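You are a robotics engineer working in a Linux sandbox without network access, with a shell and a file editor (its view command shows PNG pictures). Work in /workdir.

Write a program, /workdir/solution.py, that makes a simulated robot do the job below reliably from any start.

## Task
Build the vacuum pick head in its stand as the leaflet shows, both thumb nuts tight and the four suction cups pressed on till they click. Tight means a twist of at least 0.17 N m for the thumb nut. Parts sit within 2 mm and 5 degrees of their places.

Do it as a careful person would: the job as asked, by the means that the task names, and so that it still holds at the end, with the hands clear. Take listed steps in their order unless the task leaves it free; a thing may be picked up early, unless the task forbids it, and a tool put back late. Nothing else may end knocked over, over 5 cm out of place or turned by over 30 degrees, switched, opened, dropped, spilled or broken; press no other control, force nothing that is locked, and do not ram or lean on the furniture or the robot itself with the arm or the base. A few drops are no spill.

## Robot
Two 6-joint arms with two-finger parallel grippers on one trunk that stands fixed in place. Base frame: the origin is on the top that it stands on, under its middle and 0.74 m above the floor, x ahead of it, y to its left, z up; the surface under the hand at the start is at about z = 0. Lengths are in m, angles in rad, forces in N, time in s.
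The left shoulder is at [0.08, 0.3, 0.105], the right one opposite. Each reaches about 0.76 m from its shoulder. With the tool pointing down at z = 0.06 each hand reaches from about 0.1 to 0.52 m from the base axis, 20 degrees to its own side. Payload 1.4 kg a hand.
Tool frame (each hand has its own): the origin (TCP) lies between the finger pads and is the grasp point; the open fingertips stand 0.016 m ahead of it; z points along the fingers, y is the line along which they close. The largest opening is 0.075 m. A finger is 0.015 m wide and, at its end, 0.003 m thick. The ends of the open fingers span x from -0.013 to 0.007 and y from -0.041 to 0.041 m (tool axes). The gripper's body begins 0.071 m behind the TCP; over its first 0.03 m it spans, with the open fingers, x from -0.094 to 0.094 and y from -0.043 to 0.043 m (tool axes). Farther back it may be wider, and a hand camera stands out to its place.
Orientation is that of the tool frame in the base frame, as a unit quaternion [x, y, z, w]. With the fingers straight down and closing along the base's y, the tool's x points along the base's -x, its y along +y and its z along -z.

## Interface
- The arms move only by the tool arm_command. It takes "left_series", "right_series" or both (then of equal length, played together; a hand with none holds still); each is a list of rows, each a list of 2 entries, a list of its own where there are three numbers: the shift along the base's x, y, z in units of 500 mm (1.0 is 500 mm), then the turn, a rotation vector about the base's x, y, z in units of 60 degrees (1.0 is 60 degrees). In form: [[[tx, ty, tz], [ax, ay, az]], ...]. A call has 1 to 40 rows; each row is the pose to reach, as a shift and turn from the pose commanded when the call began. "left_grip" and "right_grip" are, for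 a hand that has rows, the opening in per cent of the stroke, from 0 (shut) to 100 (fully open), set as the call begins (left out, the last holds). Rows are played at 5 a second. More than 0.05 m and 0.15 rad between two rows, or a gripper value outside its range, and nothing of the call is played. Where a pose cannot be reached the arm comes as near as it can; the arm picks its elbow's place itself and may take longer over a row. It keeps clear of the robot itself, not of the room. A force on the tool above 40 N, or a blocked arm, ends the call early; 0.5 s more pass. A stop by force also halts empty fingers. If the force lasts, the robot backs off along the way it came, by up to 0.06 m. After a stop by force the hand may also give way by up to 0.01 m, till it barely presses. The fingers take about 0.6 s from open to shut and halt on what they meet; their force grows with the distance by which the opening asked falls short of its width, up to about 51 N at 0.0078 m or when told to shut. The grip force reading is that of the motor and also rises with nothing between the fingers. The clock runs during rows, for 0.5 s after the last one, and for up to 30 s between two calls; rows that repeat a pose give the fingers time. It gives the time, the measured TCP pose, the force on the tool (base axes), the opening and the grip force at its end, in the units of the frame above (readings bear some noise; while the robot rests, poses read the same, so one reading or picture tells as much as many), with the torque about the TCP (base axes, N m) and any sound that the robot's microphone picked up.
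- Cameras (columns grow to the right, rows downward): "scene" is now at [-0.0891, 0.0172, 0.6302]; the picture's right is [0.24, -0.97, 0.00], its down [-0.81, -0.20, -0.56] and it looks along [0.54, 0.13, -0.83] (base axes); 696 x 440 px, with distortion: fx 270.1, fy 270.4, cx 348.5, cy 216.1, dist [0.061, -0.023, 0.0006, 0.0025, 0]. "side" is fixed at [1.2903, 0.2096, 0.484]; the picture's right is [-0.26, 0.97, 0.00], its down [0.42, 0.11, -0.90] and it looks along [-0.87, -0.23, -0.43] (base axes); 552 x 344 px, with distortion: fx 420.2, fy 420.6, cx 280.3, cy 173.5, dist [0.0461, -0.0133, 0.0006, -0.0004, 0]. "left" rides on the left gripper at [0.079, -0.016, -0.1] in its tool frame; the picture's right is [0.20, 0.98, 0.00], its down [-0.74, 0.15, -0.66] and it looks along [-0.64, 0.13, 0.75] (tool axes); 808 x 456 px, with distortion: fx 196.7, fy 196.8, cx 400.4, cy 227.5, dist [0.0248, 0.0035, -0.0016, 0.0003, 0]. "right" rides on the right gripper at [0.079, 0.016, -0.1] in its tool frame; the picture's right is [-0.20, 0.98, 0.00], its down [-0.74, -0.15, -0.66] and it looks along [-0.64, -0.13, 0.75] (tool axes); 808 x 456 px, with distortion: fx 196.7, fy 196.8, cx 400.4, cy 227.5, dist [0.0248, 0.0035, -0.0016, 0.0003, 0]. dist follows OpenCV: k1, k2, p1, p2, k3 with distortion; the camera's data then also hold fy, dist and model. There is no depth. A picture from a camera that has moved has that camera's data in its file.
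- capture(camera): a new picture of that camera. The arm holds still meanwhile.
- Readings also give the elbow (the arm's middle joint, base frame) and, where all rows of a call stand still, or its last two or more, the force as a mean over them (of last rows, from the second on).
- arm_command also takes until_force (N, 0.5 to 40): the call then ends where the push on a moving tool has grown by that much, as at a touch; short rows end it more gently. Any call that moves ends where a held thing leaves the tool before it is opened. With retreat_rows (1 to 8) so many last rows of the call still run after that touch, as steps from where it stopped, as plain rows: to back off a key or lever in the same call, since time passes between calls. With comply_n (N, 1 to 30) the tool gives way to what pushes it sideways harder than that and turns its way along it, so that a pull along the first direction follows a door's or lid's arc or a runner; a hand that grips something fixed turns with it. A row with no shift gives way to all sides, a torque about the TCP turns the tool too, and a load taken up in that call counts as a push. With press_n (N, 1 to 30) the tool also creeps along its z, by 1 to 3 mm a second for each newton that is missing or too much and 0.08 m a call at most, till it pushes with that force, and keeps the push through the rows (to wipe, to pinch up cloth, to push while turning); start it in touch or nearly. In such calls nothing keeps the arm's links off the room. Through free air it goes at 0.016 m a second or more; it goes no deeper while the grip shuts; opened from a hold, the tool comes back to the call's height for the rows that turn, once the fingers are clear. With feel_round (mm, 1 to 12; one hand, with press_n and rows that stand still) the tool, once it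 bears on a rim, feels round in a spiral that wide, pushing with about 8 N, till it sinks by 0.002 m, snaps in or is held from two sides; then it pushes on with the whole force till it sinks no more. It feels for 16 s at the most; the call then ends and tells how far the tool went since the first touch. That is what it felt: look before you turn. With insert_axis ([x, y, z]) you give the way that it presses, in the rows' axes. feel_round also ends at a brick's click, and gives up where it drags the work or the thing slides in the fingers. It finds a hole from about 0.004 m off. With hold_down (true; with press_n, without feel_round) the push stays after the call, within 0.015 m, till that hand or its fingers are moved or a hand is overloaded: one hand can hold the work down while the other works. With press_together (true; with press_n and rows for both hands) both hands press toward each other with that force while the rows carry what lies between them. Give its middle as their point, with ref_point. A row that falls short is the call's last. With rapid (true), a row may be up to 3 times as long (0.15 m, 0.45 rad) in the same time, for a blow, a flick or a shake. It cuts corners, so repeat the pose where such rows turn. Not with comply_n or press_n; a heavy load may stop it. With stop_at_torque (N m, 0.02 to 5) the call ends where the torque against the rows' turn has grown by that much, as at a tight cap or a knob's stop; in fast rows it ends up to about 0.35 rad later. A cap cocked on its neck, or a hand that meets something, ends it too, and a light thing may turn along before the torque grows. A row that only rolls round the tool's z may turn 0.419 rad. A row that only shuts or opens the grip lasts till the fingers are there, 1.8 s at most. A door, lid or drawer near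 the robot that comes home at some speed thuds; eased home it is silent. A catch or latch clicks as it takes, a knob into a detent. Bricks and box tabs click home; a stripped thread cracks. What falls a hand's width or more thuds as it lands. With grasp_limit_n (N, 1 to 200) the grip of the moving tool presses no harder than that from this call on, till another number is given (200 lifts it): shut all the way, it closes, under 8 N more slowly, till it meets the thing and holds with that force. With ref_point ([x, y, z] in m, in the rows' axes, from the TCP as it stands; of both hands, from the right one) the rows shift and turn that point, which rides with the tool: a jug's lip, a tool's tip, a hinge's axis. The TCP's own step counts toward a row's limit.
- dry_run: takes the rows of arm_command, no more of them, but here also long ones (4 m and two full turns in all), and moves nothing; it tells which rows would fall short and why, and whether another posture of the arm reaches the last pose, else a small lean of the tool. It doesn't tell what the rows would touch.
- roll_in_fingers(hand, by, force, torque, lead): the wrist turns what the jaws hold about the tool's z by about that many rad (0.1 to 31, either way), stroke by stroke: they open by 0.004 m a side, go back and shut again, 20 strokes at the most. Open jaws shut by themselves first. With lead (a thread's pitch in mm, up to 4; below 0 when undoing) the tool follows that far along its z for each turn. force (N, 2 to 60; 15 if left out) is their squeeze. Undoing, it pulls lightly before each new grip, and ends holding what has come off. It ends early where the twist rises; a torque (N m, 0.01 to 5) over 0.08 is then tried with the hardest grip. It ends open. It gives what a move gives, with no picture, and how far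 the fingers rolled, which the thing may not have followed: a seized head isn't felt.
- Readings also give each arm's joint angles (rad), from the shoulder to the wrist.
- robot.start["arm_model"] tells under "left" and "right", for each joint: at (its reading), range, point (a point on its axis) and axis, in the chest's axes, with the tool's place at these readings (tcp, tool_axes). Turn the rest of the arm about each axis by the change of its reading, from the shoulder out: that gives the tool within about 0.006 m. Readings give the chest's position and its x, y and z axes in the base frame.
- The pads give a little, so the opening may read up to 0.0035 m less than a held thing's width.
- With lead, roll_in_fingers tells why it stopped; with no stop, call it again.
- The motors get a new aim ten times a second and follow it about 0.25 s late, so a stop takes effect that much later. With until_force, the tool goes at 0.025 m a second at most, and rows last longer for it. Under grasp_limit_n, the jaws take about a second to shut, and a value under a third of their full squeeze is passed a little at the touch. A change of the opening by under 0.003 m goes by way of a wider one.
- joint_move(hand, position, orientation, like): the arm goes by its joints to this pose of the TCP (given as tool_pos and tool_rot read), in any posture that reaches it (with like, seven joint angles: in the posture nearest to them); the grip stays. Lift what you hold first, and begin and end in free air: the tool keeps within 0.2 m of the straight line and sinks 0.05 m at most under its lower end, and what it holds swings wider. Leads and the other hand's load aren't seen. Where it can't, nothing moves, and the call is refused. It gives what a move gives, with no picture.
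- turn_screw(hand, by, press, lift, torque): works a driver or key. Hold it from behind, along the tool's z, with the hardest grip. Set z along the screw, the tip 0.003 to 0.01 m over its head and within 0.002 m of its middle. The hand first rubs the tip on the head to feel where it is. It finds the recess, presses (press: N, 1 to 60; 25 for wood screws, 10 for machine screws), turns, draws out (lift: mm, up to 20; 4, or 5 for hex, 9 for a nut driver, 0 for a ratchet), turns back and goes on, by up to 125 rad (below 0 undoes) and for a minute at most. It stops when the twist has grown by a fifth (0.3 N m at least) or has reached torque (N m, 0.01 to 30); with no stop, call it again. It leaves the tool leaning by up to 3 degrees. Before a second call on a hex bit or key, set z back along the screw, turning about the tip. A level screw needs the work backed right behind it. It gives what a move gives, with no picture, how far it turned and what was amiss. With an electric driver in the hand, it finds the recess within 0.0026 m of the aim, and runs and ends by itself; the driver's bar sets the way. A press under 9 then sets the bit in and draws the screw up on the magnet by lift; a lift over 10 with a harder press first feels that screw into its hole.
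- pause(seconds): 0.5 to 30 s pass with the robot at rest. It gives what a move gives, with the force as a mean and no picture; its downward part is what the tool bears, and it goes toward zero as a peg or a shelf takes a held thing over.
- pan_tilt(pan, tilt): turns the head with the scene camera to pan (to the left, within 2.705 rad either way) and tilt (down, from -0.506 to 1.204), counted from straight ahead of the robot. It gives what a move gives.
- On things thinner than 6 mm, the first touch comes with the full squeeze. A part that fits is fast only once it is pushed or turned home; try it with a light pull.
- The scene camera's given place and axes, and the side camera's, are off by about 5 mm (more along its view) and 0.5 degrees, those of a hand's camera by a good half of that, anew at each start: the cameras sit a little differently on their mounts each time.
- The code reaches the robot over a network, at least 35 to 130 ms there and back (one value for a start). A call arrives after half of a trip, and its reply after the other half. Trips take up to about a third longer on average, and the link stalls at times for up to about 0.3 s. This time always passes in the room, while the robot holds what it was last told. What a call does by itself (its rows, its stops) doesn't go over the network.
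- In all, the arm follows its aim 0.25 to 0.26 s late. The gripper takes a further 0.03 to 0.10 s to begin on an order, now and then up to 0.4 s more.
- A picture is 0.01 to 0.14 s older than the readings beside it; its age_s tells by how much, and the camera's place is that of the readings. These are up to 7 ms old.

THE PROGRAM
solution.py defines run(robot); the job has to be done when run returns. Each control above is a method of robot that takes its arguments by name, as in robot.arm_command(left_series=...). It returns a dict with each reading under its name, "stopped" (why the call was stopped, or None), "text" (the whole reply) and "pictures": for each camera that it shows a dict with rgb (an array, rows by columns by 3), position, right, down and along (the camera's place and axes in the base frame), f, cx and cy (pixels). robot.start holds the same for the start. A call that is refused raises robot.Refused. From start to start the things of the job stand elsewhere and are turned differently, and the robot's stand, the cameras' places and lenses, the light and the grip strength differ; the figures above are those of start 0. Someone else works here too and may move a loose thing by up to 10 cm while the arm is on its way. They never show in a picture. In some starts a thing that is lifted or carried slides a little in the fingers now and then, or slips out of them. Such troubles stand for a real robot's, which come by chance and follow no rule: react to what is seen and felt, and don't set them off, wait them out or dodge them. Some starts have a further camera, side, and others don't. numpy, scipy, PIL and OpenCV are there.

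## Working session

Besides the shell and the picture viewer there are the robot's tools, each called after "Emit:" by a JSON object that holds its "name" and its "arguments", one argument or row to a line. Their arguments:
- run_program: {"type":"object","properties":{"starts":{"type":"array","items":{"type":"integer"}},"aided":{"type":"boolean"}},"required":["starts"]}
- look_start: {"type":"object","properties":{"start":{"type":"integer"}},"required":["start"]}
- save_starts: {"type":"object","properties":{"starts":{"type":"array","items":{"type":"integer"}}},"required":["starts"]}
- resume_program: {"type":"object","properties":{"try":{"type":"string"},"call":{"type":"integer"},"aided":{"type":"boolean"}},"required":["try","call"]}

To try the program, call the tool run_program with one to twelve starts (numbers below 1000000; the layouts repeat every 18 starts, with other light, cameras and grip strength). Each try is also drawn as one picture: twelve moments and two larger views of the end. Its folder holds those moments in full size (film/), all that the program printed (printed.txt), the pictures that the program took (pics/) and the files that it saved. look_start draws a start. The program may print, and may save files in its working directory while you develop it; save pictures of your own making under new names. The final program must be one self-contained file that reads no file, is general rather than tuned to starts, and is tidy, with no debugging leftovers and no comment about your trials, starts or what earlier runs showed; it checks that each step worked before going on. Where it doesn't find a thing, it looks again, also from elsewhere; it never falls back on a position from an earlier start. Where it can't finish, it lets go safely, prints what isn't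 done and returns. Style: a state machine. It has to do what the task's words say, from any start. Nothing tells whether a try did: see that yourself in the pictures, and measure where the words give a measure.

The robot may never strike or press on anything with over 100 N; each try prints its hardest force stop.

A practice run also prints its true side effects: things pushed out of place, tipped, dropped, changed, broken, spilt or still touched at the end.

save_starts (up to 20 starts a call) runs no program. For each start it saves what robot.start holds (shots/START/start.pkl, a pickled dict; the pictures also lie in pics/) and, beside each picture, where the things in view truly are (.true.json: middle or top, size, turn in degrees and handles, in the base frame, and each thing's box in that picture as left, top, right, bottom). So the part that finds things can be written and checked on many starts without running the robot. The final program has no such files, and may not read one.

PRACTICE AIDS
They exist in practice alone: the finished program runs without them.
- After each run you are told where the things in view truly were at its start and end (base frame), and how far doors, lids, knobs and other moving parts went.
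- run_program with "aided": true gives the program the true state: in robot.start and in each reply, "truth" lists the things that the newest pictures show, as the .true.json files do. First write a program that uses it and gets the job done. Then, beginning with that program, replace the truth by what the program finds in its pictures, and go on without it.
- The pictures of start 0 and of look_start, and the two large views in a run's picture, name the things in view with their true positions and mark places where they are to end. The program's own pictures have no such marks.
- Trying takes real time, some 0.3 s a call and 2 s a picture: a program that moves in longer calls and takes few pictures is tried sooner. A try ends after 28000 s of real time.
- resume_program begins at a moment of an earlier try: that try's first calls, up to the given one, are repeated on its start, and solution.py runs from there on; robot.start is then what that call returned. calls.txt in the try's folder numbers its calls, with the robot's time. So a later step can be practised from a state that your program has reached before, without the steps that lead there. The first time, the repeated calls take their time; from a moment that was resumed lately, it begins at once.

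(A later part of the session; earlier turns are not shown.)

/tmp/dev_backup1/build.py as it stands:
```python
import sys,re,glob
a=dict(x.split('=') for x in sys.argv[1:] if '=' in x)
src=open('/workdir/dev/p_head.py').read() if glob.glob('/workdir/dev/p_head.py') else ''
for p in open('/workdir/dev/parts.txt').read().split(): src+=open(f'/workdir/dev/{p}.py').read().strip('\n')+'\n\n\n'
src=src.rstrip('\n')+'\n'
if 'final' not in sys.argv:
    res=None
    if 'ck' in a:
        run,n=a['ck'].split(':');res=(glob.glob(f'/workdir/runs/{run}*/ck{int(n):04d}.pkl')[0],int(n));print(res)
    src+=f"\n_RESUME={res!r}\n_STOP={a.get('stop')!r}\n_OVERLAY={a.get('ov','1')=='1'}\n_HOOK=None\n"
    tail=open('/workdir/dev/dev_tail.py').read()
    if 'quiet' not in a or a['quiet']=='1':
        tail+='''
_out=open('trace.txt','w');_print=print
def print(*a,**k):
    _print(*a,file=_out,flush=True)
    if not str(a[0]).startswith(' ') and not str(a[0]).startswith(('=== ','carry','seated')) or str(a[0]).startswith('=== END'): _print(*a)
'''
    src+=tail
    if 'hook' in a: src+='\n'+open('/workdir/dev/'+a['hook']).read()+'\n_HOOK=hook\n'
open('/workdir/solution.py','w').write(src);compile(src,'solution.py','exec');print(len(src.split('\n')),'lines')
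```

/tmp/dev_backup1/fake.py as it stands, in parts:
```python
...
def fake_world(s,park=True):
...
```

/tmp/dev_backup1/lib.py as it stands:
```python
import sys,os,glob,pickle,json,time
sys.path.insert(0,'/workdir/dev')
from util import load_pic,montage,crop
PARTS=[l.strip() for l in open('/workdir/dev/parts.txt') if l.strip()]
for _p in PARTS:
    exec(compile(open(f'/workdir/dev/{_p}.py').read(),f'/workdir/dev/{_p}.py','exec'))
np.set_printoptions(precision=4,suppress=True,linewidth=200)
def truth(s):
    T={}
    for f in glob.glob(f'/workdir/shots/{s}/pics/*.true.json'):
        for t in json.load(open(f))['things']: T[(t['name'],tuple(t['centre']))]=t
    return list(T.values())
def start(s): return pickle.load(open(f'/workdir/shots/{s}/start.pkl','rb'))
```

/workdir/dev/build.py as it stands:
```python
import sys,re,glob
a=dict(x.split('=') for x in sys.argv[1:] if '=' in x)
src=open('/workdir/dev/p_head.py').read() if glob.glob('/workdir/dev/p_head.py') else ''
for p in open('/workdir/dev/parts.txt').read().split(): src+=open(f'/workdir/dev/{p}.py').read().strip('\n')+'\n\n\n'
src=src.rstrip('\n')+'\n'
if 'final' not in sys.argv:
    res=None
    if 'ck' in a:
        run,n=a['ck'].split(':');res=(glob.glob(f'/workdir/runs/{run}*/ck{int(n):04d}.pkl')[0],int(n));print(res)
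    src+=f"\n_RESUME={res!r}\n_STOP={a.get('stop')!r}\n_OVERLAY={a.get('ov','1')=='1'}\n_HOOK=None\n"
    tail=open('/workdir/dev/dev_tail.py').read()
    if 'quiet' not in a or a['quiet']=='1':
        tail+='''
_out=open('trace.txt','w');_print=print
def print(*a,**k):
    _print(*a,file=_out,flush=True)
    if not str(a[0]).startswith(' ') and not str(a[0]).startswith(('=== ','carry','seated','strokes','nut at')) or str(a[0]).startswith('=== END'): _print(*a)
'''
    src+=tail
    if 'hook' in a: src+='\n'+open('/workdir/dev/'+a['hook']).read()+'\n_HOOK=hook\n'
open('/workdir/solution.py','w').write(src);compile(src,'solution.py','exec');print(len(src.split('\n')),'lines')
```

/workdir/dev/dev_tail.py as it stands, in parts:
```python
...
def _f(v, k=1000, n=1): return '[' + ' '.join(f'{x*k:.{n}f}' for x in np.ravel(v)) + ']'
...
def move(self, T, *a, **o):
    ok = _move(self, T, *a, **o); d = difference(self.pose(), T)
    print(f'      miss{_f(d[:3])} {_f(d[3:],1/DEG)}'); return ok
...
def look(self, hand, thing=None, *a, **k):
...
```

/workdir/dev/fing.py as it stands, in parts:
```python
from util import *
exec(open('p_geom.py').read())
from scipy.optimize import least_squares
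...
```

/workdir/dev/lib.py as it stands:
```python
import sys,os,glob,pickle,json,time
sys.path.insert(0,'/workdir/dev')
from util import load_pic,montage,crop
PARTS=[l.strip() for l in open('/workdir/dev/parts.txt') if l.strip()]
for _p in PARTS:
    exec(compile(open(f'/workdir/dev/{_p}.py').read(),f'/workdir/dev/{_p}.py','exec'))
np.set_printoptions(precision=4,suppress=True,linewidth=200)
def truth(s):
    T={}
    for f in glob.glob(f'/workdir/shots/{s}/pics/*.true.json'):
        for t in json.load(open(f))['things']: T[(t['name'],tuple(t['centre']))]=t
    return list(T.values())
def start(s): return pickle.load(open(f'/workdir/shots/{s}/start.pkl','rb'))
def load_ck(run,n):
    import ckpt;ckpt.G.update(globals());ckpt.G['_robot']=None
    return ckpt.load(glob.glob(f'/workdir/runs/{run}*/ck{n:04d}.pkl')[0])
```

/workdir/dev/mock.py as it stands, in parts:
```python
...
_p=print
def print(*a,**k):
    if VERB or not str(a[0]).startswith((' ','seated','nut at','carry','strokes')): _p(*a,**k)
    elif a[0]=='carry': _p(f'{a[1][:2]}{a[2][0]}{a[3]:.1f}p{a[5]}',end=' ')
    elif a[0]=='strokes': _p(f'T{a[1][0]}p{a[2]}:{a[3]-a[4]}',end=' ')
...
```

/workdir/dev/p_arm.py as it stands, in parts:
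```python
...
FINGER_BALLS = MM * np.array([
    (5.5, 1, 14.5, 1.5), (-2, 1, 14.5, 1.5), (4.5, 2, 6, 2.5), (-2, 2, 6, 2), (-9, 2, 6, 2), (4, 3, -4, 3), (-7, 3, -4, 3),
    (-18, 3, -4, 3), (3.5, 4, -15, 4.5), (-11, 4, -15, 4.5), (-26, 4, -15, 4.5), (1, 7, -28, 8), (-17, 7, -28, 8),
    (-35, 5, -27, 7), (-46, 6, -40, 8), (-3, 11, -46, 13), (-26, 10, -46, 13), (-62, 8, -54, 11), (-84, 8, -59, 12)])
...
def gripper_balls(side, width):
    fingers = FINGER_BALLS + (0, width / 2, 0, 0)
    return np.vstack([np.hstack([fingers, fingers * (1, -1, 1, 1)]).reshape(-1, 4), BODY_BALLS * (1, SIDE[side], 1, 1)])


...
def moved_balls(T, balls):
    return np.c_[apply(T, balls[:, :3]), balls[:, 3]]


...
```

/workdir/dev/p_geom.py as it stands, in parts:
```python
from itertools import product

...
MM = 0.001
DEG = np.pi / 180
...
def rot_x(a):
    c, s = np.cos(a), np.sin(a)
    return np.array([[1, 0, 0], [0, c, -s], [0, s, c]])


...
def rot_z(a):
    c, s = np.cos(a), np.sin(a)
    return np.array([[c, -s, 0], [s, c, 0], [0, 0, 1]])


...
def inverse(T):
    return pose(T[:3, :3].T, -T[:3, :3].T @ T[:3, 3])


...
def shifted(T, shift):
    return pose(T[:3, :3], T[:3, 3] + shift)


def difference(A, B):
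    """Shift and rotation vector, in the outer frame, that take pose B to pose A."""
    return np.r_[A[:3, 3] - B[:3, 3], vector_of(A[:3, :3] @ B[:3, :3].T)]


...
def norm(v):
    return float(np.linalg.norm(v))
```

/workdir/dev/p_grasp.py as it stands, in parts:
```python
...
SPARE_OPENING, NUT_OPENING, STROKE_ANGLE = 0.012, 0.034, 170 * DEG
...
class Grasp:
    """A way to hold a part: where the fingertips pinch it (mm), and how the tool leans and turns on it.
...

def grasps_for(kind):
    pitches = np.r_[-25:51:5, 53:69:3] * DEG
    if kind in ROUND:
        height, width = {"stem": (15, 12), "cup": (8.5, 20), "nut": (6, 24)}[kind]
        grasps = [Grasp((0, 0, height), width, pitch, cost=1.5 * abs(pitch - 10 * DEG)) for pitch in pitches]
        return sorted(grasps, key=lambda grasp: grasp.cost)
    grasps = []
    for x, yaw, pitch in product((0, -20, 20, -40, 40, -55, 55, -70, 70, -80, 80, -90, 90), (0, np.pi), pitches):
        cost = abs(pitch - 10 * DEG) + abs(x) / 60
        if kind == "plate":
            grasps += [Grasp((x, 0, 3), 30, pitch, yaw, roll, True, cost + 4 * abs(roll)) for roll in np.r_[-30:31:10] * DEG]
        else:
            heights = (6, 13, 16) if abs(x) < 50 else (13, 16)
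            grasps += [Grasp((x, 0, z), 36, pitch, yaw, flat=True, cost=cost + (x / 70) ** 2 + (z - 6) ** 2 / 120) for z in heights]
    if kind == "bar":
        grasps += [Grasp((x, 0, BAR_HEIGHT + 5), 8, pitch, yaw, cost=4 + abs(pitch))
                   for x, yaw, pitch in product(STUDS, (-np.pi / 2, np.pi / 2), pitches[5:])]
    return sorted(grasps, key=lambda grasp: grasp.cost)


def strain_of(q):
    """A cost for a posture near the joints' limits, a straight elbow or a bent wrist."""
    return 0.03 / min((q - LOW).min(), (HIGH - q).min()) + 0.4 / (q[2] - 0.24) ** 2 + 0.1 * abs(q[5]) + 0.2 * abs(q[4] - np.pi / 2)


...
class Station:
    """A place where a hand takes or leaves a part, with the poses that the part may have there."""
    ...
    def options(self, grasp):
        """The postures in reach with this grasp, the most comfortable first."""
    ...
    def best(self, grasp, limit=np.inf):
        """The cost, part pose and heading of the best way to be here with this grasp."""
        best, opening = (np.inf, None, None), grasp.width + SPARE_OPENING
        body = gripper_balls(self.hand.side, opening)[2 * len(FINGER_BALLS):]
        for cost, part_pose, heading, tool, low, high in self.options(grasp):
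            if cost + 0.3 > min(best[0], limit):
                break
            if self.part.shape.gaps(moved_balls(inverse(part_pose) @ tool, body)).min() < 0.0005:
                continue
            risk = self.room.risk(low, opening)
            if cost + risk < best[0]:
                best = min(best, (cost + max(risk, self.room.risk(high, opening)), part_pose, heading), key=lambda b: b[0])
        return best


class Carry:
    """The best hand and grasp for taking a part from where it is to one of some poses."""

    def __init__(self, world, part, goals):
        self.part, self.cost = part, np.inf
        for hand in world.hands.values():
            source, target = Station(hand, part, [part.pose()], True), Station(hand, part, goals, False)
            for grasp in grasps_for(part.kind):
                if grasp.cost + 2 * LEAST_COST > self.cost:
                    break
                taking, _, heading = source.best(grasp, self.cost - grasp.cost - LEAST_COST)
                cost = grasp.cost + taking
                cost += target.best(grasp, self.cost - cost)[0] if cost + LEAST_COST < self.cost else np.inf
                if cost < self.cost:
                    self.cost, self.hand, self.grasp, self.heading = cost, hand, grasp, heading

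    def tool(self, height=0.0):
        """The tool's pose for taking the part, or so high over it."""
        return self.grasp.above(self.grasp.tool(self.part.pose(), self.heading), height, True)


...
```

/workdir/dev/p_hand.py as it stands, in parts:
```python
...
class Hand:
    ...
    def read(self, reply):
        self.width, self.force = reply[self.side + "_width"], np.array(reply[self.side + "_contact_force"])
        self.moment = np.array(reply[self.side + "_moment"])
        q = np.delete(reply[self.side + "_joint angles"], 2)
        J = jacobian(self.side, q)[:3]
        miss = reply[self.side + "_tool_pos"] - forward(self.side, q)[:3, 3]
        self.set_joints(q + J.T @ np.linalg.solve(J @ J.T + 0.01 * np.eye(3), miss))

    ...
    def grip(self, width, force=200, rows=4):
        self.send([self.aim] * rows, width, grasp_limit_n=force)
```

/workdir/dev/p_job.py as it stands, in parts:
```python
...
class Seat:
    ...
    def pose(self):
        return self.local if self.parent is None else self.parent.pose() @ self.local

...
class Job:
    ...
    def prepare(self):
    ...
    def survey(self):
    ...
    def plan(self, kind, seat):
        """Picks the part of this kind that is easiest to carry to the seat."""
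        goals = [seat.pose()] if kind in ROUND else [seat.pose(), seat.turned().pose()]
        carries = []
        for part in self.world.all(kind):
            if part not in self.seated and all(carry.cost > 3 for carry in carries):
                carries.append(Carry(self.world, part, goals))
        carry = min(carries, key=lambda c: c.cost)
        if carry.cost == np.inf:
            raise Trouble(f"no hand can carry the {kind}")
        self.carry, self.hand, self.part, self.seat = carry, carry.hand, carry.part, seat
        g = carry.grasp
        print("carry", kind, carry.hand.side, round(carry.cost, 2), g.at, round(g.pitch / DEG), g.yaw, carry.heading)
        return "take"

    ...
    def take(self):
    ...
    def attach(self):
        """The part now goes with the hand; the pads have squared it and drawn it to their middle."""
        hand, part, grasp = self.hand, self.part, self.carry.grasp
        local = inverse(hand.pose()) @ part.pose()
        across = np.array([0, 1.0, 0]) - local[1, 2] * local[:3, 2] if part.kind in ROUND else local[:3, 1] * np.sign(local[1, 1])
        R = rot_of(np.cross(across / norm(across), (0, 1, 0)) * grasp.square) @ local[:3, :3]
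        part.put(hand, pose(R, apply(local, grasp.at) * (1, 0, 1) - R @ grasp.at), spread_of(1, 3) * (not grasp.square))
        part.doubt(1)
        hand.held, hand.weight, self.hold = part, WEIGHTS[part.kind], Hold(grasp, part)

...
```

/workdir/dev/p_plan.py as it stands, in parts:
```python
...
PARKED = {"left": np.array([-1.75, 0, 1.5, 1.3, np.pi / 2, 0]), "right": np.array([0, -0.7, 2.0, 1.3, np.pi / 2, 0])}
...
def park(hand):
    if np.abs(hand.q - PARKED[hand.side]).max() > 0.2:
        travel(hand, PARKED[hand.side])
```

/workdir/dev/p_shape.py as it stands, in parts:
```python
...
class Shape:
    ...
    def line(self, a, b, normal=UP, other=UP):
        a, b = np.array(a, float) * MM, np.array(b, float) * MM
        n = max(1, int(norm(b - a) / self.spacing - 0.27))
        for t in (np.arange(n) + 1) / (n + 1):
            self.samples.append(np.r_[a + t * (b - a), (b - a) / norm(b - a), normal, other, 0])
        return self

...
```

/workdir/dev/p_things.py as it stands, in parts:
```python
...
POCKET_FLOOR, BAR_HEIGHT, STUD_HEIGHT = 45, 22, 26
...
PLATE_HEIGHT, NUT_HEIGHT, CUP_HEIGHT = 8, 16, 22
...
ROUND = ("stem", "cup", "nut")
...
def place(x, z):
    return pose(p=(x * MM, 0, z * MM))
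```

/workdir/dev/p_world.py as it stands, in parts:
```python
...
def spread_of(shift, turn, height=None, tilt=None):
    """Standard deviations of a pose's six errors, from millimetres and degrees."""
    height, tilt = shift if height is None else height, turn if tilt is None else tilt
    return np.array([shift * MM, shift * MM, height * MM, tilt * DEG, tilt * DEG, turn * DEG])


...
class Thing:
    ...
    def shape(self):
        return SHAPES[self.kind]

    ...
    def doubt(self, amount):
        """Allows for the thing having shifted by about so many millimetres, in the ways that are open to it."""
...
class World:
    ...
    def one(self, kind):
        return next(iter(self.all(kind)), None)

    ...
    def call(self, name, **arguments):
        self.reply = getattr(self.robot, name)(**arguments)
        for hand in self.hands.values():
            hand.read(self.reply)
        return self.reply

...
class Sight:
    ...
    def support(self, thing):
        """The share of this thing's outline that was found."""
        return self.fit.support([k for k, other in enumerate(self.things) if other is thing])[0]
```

```bash
cd /workdir/dev && python3 - <<'E'
s=open('p_grasp.py').read()
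a=s.index('def grasps_for');b=s.index('def strain_of')
s=s[:a]+'''def side_pinch(kind, x, depth, pitch, yaw, roll=0.0, skew=0.0, cost=0.0):
    """A pinch of the bar or the plate, with the fingertips so deep past its middle line."""
    width, height = (36, BAR_HEIGHT) if kind == "bar" else (30, PLATE_HEIGHT)
    at = np.array([x, 0, height / 2]) - depth * (rot_z(yaw) @ rot_x(roll))[:, 2]
    across = (width * np.cos(roll) + height * abs(np.sin(roll))) / np.cos(skew) + 5 * abs(np.tan(skew))
    return Grasp(at, across, pitch, yaw, roll, skew, cost + abs(pitch - 10 * DEG) + abs(x) / 60)


@lru_cache(None)
def grasps_for(kind):
    """The ways to hold a part, the surest first."""
    pitches = np.r_[-25:51:5, 53:69:3] * DEG
    if kind in ROUND:
        height, width = {"stem": (15, 12), "cup": (8.5, 20), "nut": (6, 24)}[kind]
        grasps = [Grasp((0, 0, height), width, pitch, cost=1.5 * abs(pitch - 10 * DEG)) for pitch in pitches]
        return sorted(grasps, key=lambda grasp: grasp.cost)
    if kind == "bar":       # place along it, depth, roll, skew and cost
        ways = [(x, depth, 0, 0, (x / 70) ** 2 + (6 - depth) / 10) for x in (0, 20, 30, 40, 48, 55, 62) for depth in (6, 1)]
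        ways += [(x, 7, 31, 0, 2 + (x / 70) ** 2) for x in (30, 40)]
    else:
        ways = [(x, 1, 0, 0, 0) for x in (0, 20, 40, 55, 82, 92)] + [(x, 4, 15, 0, 1.2) for x in (0, 25, 50, 92)]
        ways += [(92, 1 + 3 * (roll > 0), roll, skew, 3 + skew / 5) for roll, skew in ((0, 10), (15, 10), (0, 20), (15, 20), (0, 30))]
    grasps = [side_pinch(kind, x, depth, pitch, yaw, roll * DEG, skew * DEG, way[-1])
              for way in ways for depth in way[1:2] for x, roll, skew in product(*({n, -n} for n in way[:1] + way[2:4]))
              for yaw, pitch in product((0, np.pi), pitches)]
    return sorted(grasps, key=lambda grasp: grasp.cost)


'''+s[b:]
a=s.index('        best, opening = (np.inf');b=s.index('class Carry')
s=s[:a]+'''        best, opening = (np.inf, None, None), grasp.width + SPARE_OPENING
        for cost, part_pose, heading, tool, low, high in self.options(grasp):
            if cost + 0.3 > min(best[0], limit):
                break
            gaps = self.part.shape.gaps(moved_balls(inverse(part_pose) @ tool, gripper_balls(self.hand.side, grasp.width + 0.004)))
            body = gaps[2 * len(FINGER_BALLS):].min()
            if body < 0.0005 or gaps.min() < -0.001:
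                continue
            cost, risk = cost + 2 * np.exp(-body / 0.012), self.room.risk(low, opening)
            if cost + risk < best[0]:
                best = min(best, (cost + max(risk, self.room.risk(high, opening)), part_pose, heading), key=lambda b: b[0])
        return best


'''+s[b:]
open('p_grasp.py','w').write(s)
g=open('p_geom.py').read().replace('from itertools import product','from functools import lru_cache\nfrom itertools import product');open('p_geom.py','w').write(g)
j=open('p_job.py').read().replace('print("carry", kind, carry.hand.side, round(carry.cost, 2), g.at, round(g.pitch / DEG), g.yaw, carry.heading)','print("carry", kind, carry.hand.side, round(carry.cost, 2), (g.at / MM).round(), round(g.pitch / DEG), round(g.cost, 1), g.square)');open('p_job.py','w').write(j)
m=open('mock.py').read().replace("'click'","'snap'").replace("""_p(f'{a[1][:2]}{a[2][0]}{a[3]:.1f}p{a[5]}',end=' ')""","""_p(f'{a[1][:2]}{a[2][0]}{a[3]:.1f}p{a[5]}'+(f'{a[4]}'.replace('.','').replace('  ',' ')+'*'*(not a[7]) if a[1] in('bar','plate') else ''),end=' ')""");open('mock.py','w').write(m)
E
(OMP_NUM_THREADS=1 python3 mock.py 0 1 2 3 4 5 6 7 8 > /tmp/m1.txt 2>&1 &) ; OMP_NUM_THREADS=1 python3 mock.py 9 10 11 12 13 14 15 16 17 > /tmp/m2.txt 2>&1; sleep 20; cat /tmp/m1.txt /tmp/m2.txt
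```

```text
0: bal9.3p65[62 0 10] stl2.5p45 stl2.3p40 stl2.2p40 stl2.2p30 pll6.5p50[25 1 0]* nul2.1p25 Tlp20:160 nul4.0p45 Tlp50:45 Tlp20:160 cul2.8p50 cul2.5p45 cul2.4p40 cul2.3p35 END finish cpu52 move986 looks155
1: bar5.9p59[55 0 10] stl2.5p45 stl2.3p45 stl2.2p40 stl2.2p35 pll10.9p53[92 1 0]* nul2.1p25 Tlp20:160 nul4.2p45 Tlp50:45 Tlp20:160 cul2.9p50 cul2.6p45 cul2.5p40 cul2.1p35 END finish cpu45 move1014 looks158
2: bal4.7p50[0 0 5] stl1.7p20 stl1.9p20 stl2.0p25 stl1.9p20 pll5.8p40[0 1 0]* nul1.8p10 Tlp5:170 nul3.5p-20 Tlp10:170 Tlp5:170 cul1.7p15 cul1.8p15 cul1.8p10 cul1.6p10 END finish cpu42 move850 looks153
3: bal3.2p45[0 0 5] stl1.7p20 stl1.9p20 stl2.0p25 stl1.9p20 pll2.7p30[0 0 3] nul1.8p10 Tlp5:170 nul2.1p15 Tlp10:170 Tlp5:170 cul1.8p15 cul1.8p15 cul1.8p10 cul1.6p10 END finish cpu36 move845 looks153
4: bal2.7p40[0 0 5] stl1.7p20 stl2.0p20 stl1.9p20 stl1.9p25 pll2.3p25[0 0 3] nul1.8p10 Tlp5:170 nul2.1p15 Tlp10:170 Tlp5:170 cul1.7p15 cul1.8p15 cul1.8p10 cul1.6p10 END finish cpu40 move849 looks153
5: bal3.2p45[0 0 5] stl1.8p20 stl2.0p20 stl1.9p15 stl1.8p15 pll2.6p25[0 0 3] nul1.8p10 Tlp5:170 nul2.7p30 Tlp10:170 Tlp5:170 cul1.7p15 cul1.8p15 cul1.7p10 cul1.6p10 END finish cpu37 move845 looks153
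6: bar6.5p65[55 0 10] stl2.5p50 stl2.3p45 stl2.2p40 stl2.1p30 pll4.3p50[92 0 3] nul2.2p25 Tlp20:160 nul4.0p45 Tlp50:45 Tlp20:160 cul2.8p50 cul2.6p45 cul2.5p40 cul2.5p35 END finish cpu46 move999 looks157
7: bal4.6p20[30 4 5]* stl1.7p30 stl1.8p25 stl1.8p15 stl1.6p15 pll2.5p35[0 0 3] nul2.6p0 Tlp5:170 nul3.0p-5 Tlp5:170 Tlp5:170 cul1.5p10 cul1.7p10 cul1.6p10 cul2.1p10 END finish cpu42 move874 looks157
8: bal5.6p35[30 4 5]* stl1.8p20 stl2.0p20 stl1.9p20 stl1.9p30 pll2.3p25[0 0 3] nul2.0p10 Tlp5:170 nul2.0p15 Tlp10:170 Tlp5:170 cul1.7p15 cul1.8p15 cul1.8p10 cul1.7p10 END finish cpu41 move849 looks154
9: bal1.2p10[0 0 5] str1.9p25 str1.9p20 str1.8p15 str1.6p15 pll1.8p10[0 0 3] nur1.8p10 Tlp5:170 nul3.1p40 Tlp5:170 Tlp5:170 cur2.1p25 cur2.1p20 cur2.1p15 cur1.8p10 END finish cpu55 move910 looks155
10: bar6.7p59[55 0 10] stl2.7p45 stl2.5p40 stl2.3p40 stl2.1p30 pll14.2p50[92 0 3]* nul2.1p30 Tlp20:160 nul3.9p45 Tlp50:45 Tlp20:160 cul2.8p50 cul2.6p45 cul2.4p40 cul2.2p35 END finish cpu54 move992 looks155
11: choose: no hand can carry the bar
END recover cpu1 move0 looks0
12: bal5.2p25[30 4 5]* stl1.8p20 stl2.0p35 stl2.0p20 stl1.9p20 pll2.1p20[0 0 3] nul1.8p10 Tlp5:170 nul2.1p15 Tlp10:170 Tlp5:170 cul1.7p15 cul1.8p15 cul1.8p10 cul1.6p10 END finish cpu38 move851 looks154
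13: bal1.2p10[0 0 5] str1.9p25 str1.9p20 str1.8p15 str1.6p15 pll1.8p10[0 0 3] nur1.7p10 Tlp5:170 nul2.3p10 Tlp5:170 Tlp5:170 cul1.9p20 cur2.0p20 cur1.9p15 cur1.8p10 END finish cpu54 move914 looks156
14: bal1.2p10[0 0 5] str1.9p25 str1.9p25 str1.8p20 str1.6p15 pll2.5p5[-20  0  3] nur2.4p5 Tlp5:170 nur3.8p-20 Tlp5:170 Tlp5:170 cul2.0p20 cur2.0p20 cur1.9p15 cur1.7p10 END finish cpu47 move943 looks157
15: bal4.1p50[0 0 5] stl1.9p25 stl2.1p20 stl2.0p15 stl1.8p20 pll2.6p35[0 0 3] nul1.8p10 Tlp5:170 nul3.0p30 Tlp10:170 Tlp5:170 cul1.7p15 cul1.8p15 cul1.8p10 cul1.8p10 END finish cpu38 move845 looks153
16: bal13.4p65[30 4 5]* stl2.2p35 stl2.1p35 stl2.0p35 stl1.8p30 pll2.9p40[0 0 3] nul1.8p10 Tlp10:170 nul2.9p40 Tlp40:110 Tlp10:170 cul2.4p35 cul2.2p30 cul2.1p25 cul1.9p20 END finish cpu46 move865 looks154
17: bal9.1p50[30 4 5]* stl1.7p20 stl1.9p20 stl2.0p25 stl1.9p25 pll2.1p15[0 0 3] nul1.7p10 Tlp5:170 nul2.2p10 Tlp10:170 Tlp5:170 cul1.7p15 cul1.8p15 cul1.8p10 cul1.7p10 END finish cpu39 move850 looks153
```

```bash
cd /workdir/dev && cat > t_far6.py <<'E'
exec(open('/workdir/dev/lib.py').read());exec(open('/workdir/dev/fake.py').read())
for s in [int(a) for a in sys.argv[1:]]:
    w=fake_world(s);part=w.one('bar')
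    for h in w.hands.values(): h.q=PARKED[h.side].copy()
    seat=w.one('stand').pose()@place(0,POCKET_FLOOR);T=part.pose();print(s)
    for roll,skew in ((0,0),(15,0),(31,0),(0,10),(0,20),(31,10),(15,10),(0,30)):
        best=(np.inf,)
        for h in w.hands.values():
            S=Station(h,part,[T],True);S2=Station(h,part,[seat,seat@pose(rot_z(np.pi))],False)
            for x,d,sx,yaw,p,sr,sk in product((0,20,30,40,55),(6,1) if not roll else (7,),(1,-1),(0,np.pi),np.r_[20:51:5,53:69:3]*DEG,{1,-1} if roll else (1,),{1,-1} if skew else (1,)):
                g=side_pinch('bar',sx*x,d,p,yaw,sr*roll*DEG,sk*skew*DEG);c=S.best(g)[0]
                if c<np.inf:
                    c2=S2.best(g)[0];g0=side_pinch('bar',sx*x,d,p,yaw,sr*roll*DEG,0);c3=S2.best(g0)[0]
                    best=min(best,(round(c+c2+g.cost,1),round(c,1),round(c2,1),round(c3,1),h.side,x,d,round(p/DEG)))
        print('  roll',roll,'skew',skew,*best)
E
(OMP_NUM_THREADS=1 python3 t_far6.py 0 11 17 > /tmp/m1.txt 2>&1 &) ; OMP_NUM_THREADS=1 python3 t_far6.py 16 10 8 > /tmp/m2.txt 2>&1; sleep 5; cat /tmp/m1.txt /tmp/m2.txt
```

```text
0
  roll 0 skew 0 9.5 6.4 1.3 1.3 left 55 1 65
  roll 15 skew 0 15.7 11.4 2.7 2.7 left 40 7 62
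  roll 31 skew 0 10.5 6.2 2.9 2.9 left 30 7 62
  roll 0 skew 10 24.0 20.7 1.4 1.4 right 55 1 65
  roll 0 skew 20 inf
  roll 31 skew 10 inf
  roll 15 skew 10 11.0 7.7 1.5 inf right 55 7 62
  roll 0 skew 30 inf
11
  roll 0 skew 0 inf
  roll 15 skew 0 inf
  roll 31 skew 0 8.4 5.1 2.1 2.1 left 20 7 56
  roll 0 skew 10 9.8 5.9 2.4 inf left 30 1 65
  roll 0 skew 20 inf
  roll 31 skew 10 9.7 4.5 3.9 2.1 left 30 7 53
  roll 15 skew 10 inf
  roll 0 skew 30 inf
17
  roll 0 skew 0 inf
  roll 15 skew 0 inf
  roll 31 skew 0 6.7 4.1 1.6 1.6 left 20 7 50
  roll 0 skew 10 inf
  roll 0 skew 20 inf
  roll 31 skew 10 3.8 2.0 1.1 inf left 0 7 50
  roll 15 skew 10 7.9 4.3 1.7 inf left 55 7 65
  roll 0 skew 30 inf
16
  roll 0 skew 0 inf
  roll 15 skew 0 inf
  roll 31 skew 0 11.3 6.0 3.8 3.8 left 30 7 65
  roll 0 skew 10 6.7 3.0 1.8 inf left 55 1 65
  roll 0 skew 20 inf
  roll 31 skew 10 inf
  roll 15 skew 10 7.1 3.3 2.0 inf left 55 7 62
  roll 0 skew 30 inf
10
  roll 0 skew 0 5.5 2.1 1.7 1.7 right 55 1 59
  roll 15 skew 0 7.2 2.7 2.8 2.8 right 55 7 56
  roll 31 skew 0 8.0 4.0 2.6 2.6 right 30 7 59
  roll 0 skew 10 5.6 2.1 1.6 2.2 right 55 1 65
  roll 0 skew 20 inf
  roll 31 skew 10 10.1 6.3 2.5 inf right 20 7 62
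  roll 15 skew 10 6.0 2.7 1.6 2.8 right 55 7 56
  roll 0 skew 30 inf
8
  roll 0 skew 0 5.2 1.9 1.5 1.5 left 55 1 62
  roll 15 skew 0 4.8 2.4 1.6 1.6 left 0 7 53
  roll 31 skew 0 3.1 1.5 0.8 0.8 left 20 7 35
  roll 0 skew 10 4.7 1.5 1.5 1.4 left 55 1 59
  roll 0 skew 20 5.1 2.3 1.3 1.3 left 55 1 45
  roll 31 skew 10 2.8 1.2 0.9 inf left 0 7 45
  roll 15 skew 10 3.8 1.8 1.2 1.3 left 0 7 50
  roll 0 skew 30 inf
```

```bash
cd /workdir/dev && cat > h_grip.py <<'E'
def hook(job, state):
    w = job.world; job.prepare(); job.survey(); at = np.r_[w.one('bar').pose()[:2, 3], w.one('plate').pose()[:2, 3]]
    L = {0: (.77, .018, .71, .205), 1: (.727, -.02, .807, .17), 6: (.785, -.073, .772, .158), 10: (.751, -.025, .744, .188), 11: (.739, .022, .694, .201), 16: (.776, .012, .639, .191),
         17: (.738, .375, .429, .504), 8: (.711, .381, .507, .508), 15: (.689, .465, .526, .577), 2: (.7, .446, .6, .55)}
    case = min(L, key=lambda c: norm(at - L[c]))
    kind, x, d, r, k = {1: ('plate', 92, 4, 15, 10), 10: ('plate', 92, 1, 0, 30), 6: ('plate', 92, 4, 15, 20), 0: ('plate', 92, 1, 0, 20), 15: ('plate', 92, 1, 0, 10),
                        16: ('bar', 55, 1, 0, 10), 8: ('bar', 55, 1, 0, 20), 11: ('bar', 20, 7, 31, 0), 17: ('bar', 20, 7, 31, 0), 2: ('bar', 55, 7, 15, 10)}[case]
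    G = [side_pinch(kind, sx * x, d, p, yaw, sr * r * DEG, sk * k * DEG) for sx, yaw, p, sr, sk in product((1, -1), (0, np.pi), np.r_[35:69:3] * DEG, (1, -1), (1, -1))]
    hand = w.hands['left']; part = w.one(kind); park(w.hands['right'])
    S = Station(hand, part, [part.pose()], True); c, g = min(((S.best(g)[0], g) for g in G), key=lambda a: a[0]); print('case', case, kind, round(c, 1), g.at, round(g.pitch / DEG))
    if c == np.inf: return None
    carry = Carry.__new__(Carry); carry.part, carry.hand, carry.grasp, carry.heading = part, hand, g, None
    job.carry, job.hand, job.part = carry, hand, part
    def rel(tag):
        T = inverse(g.tool(pose())) ; d = difference(inverse(hand.pose()) @ part.pose(), T); R = T[:3, :3].T
        print(tag, f'w{hand.width*1000:.1f} s{w.sight.support(part):.2f}', _f(R @ d[:3]), _f(R @ d[3:], 1 / DEG))
    def pinch(width, force):
        hand.grip(0, force, 6); print('width', round(width * 1000, 1)); part.doubt(6); w.look(hand, part, 12); rel('shut')
    job.pinch = pinch
    job.take(); rel('lifted')
    for k in range(2):
        w.call('pause', seconds=8); part.doubt(2); w.look(hand); rel('held')
        if k == 0: hand.move(shifted(hand.pose(), (-.02, .01, .02)))
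    return None
E
python3 - <<'E'
j=open('/workdir/dev/p_job.py').read().replace("spread_of(1, 3) * (not grasp.square)","spread_of(1.5, 5) * (not grasp.square)");open('/workdir/dev/p_job.py','w').write(j)
E
python3 build.py hook=h_grip.py
```

```text
1920 lines
```

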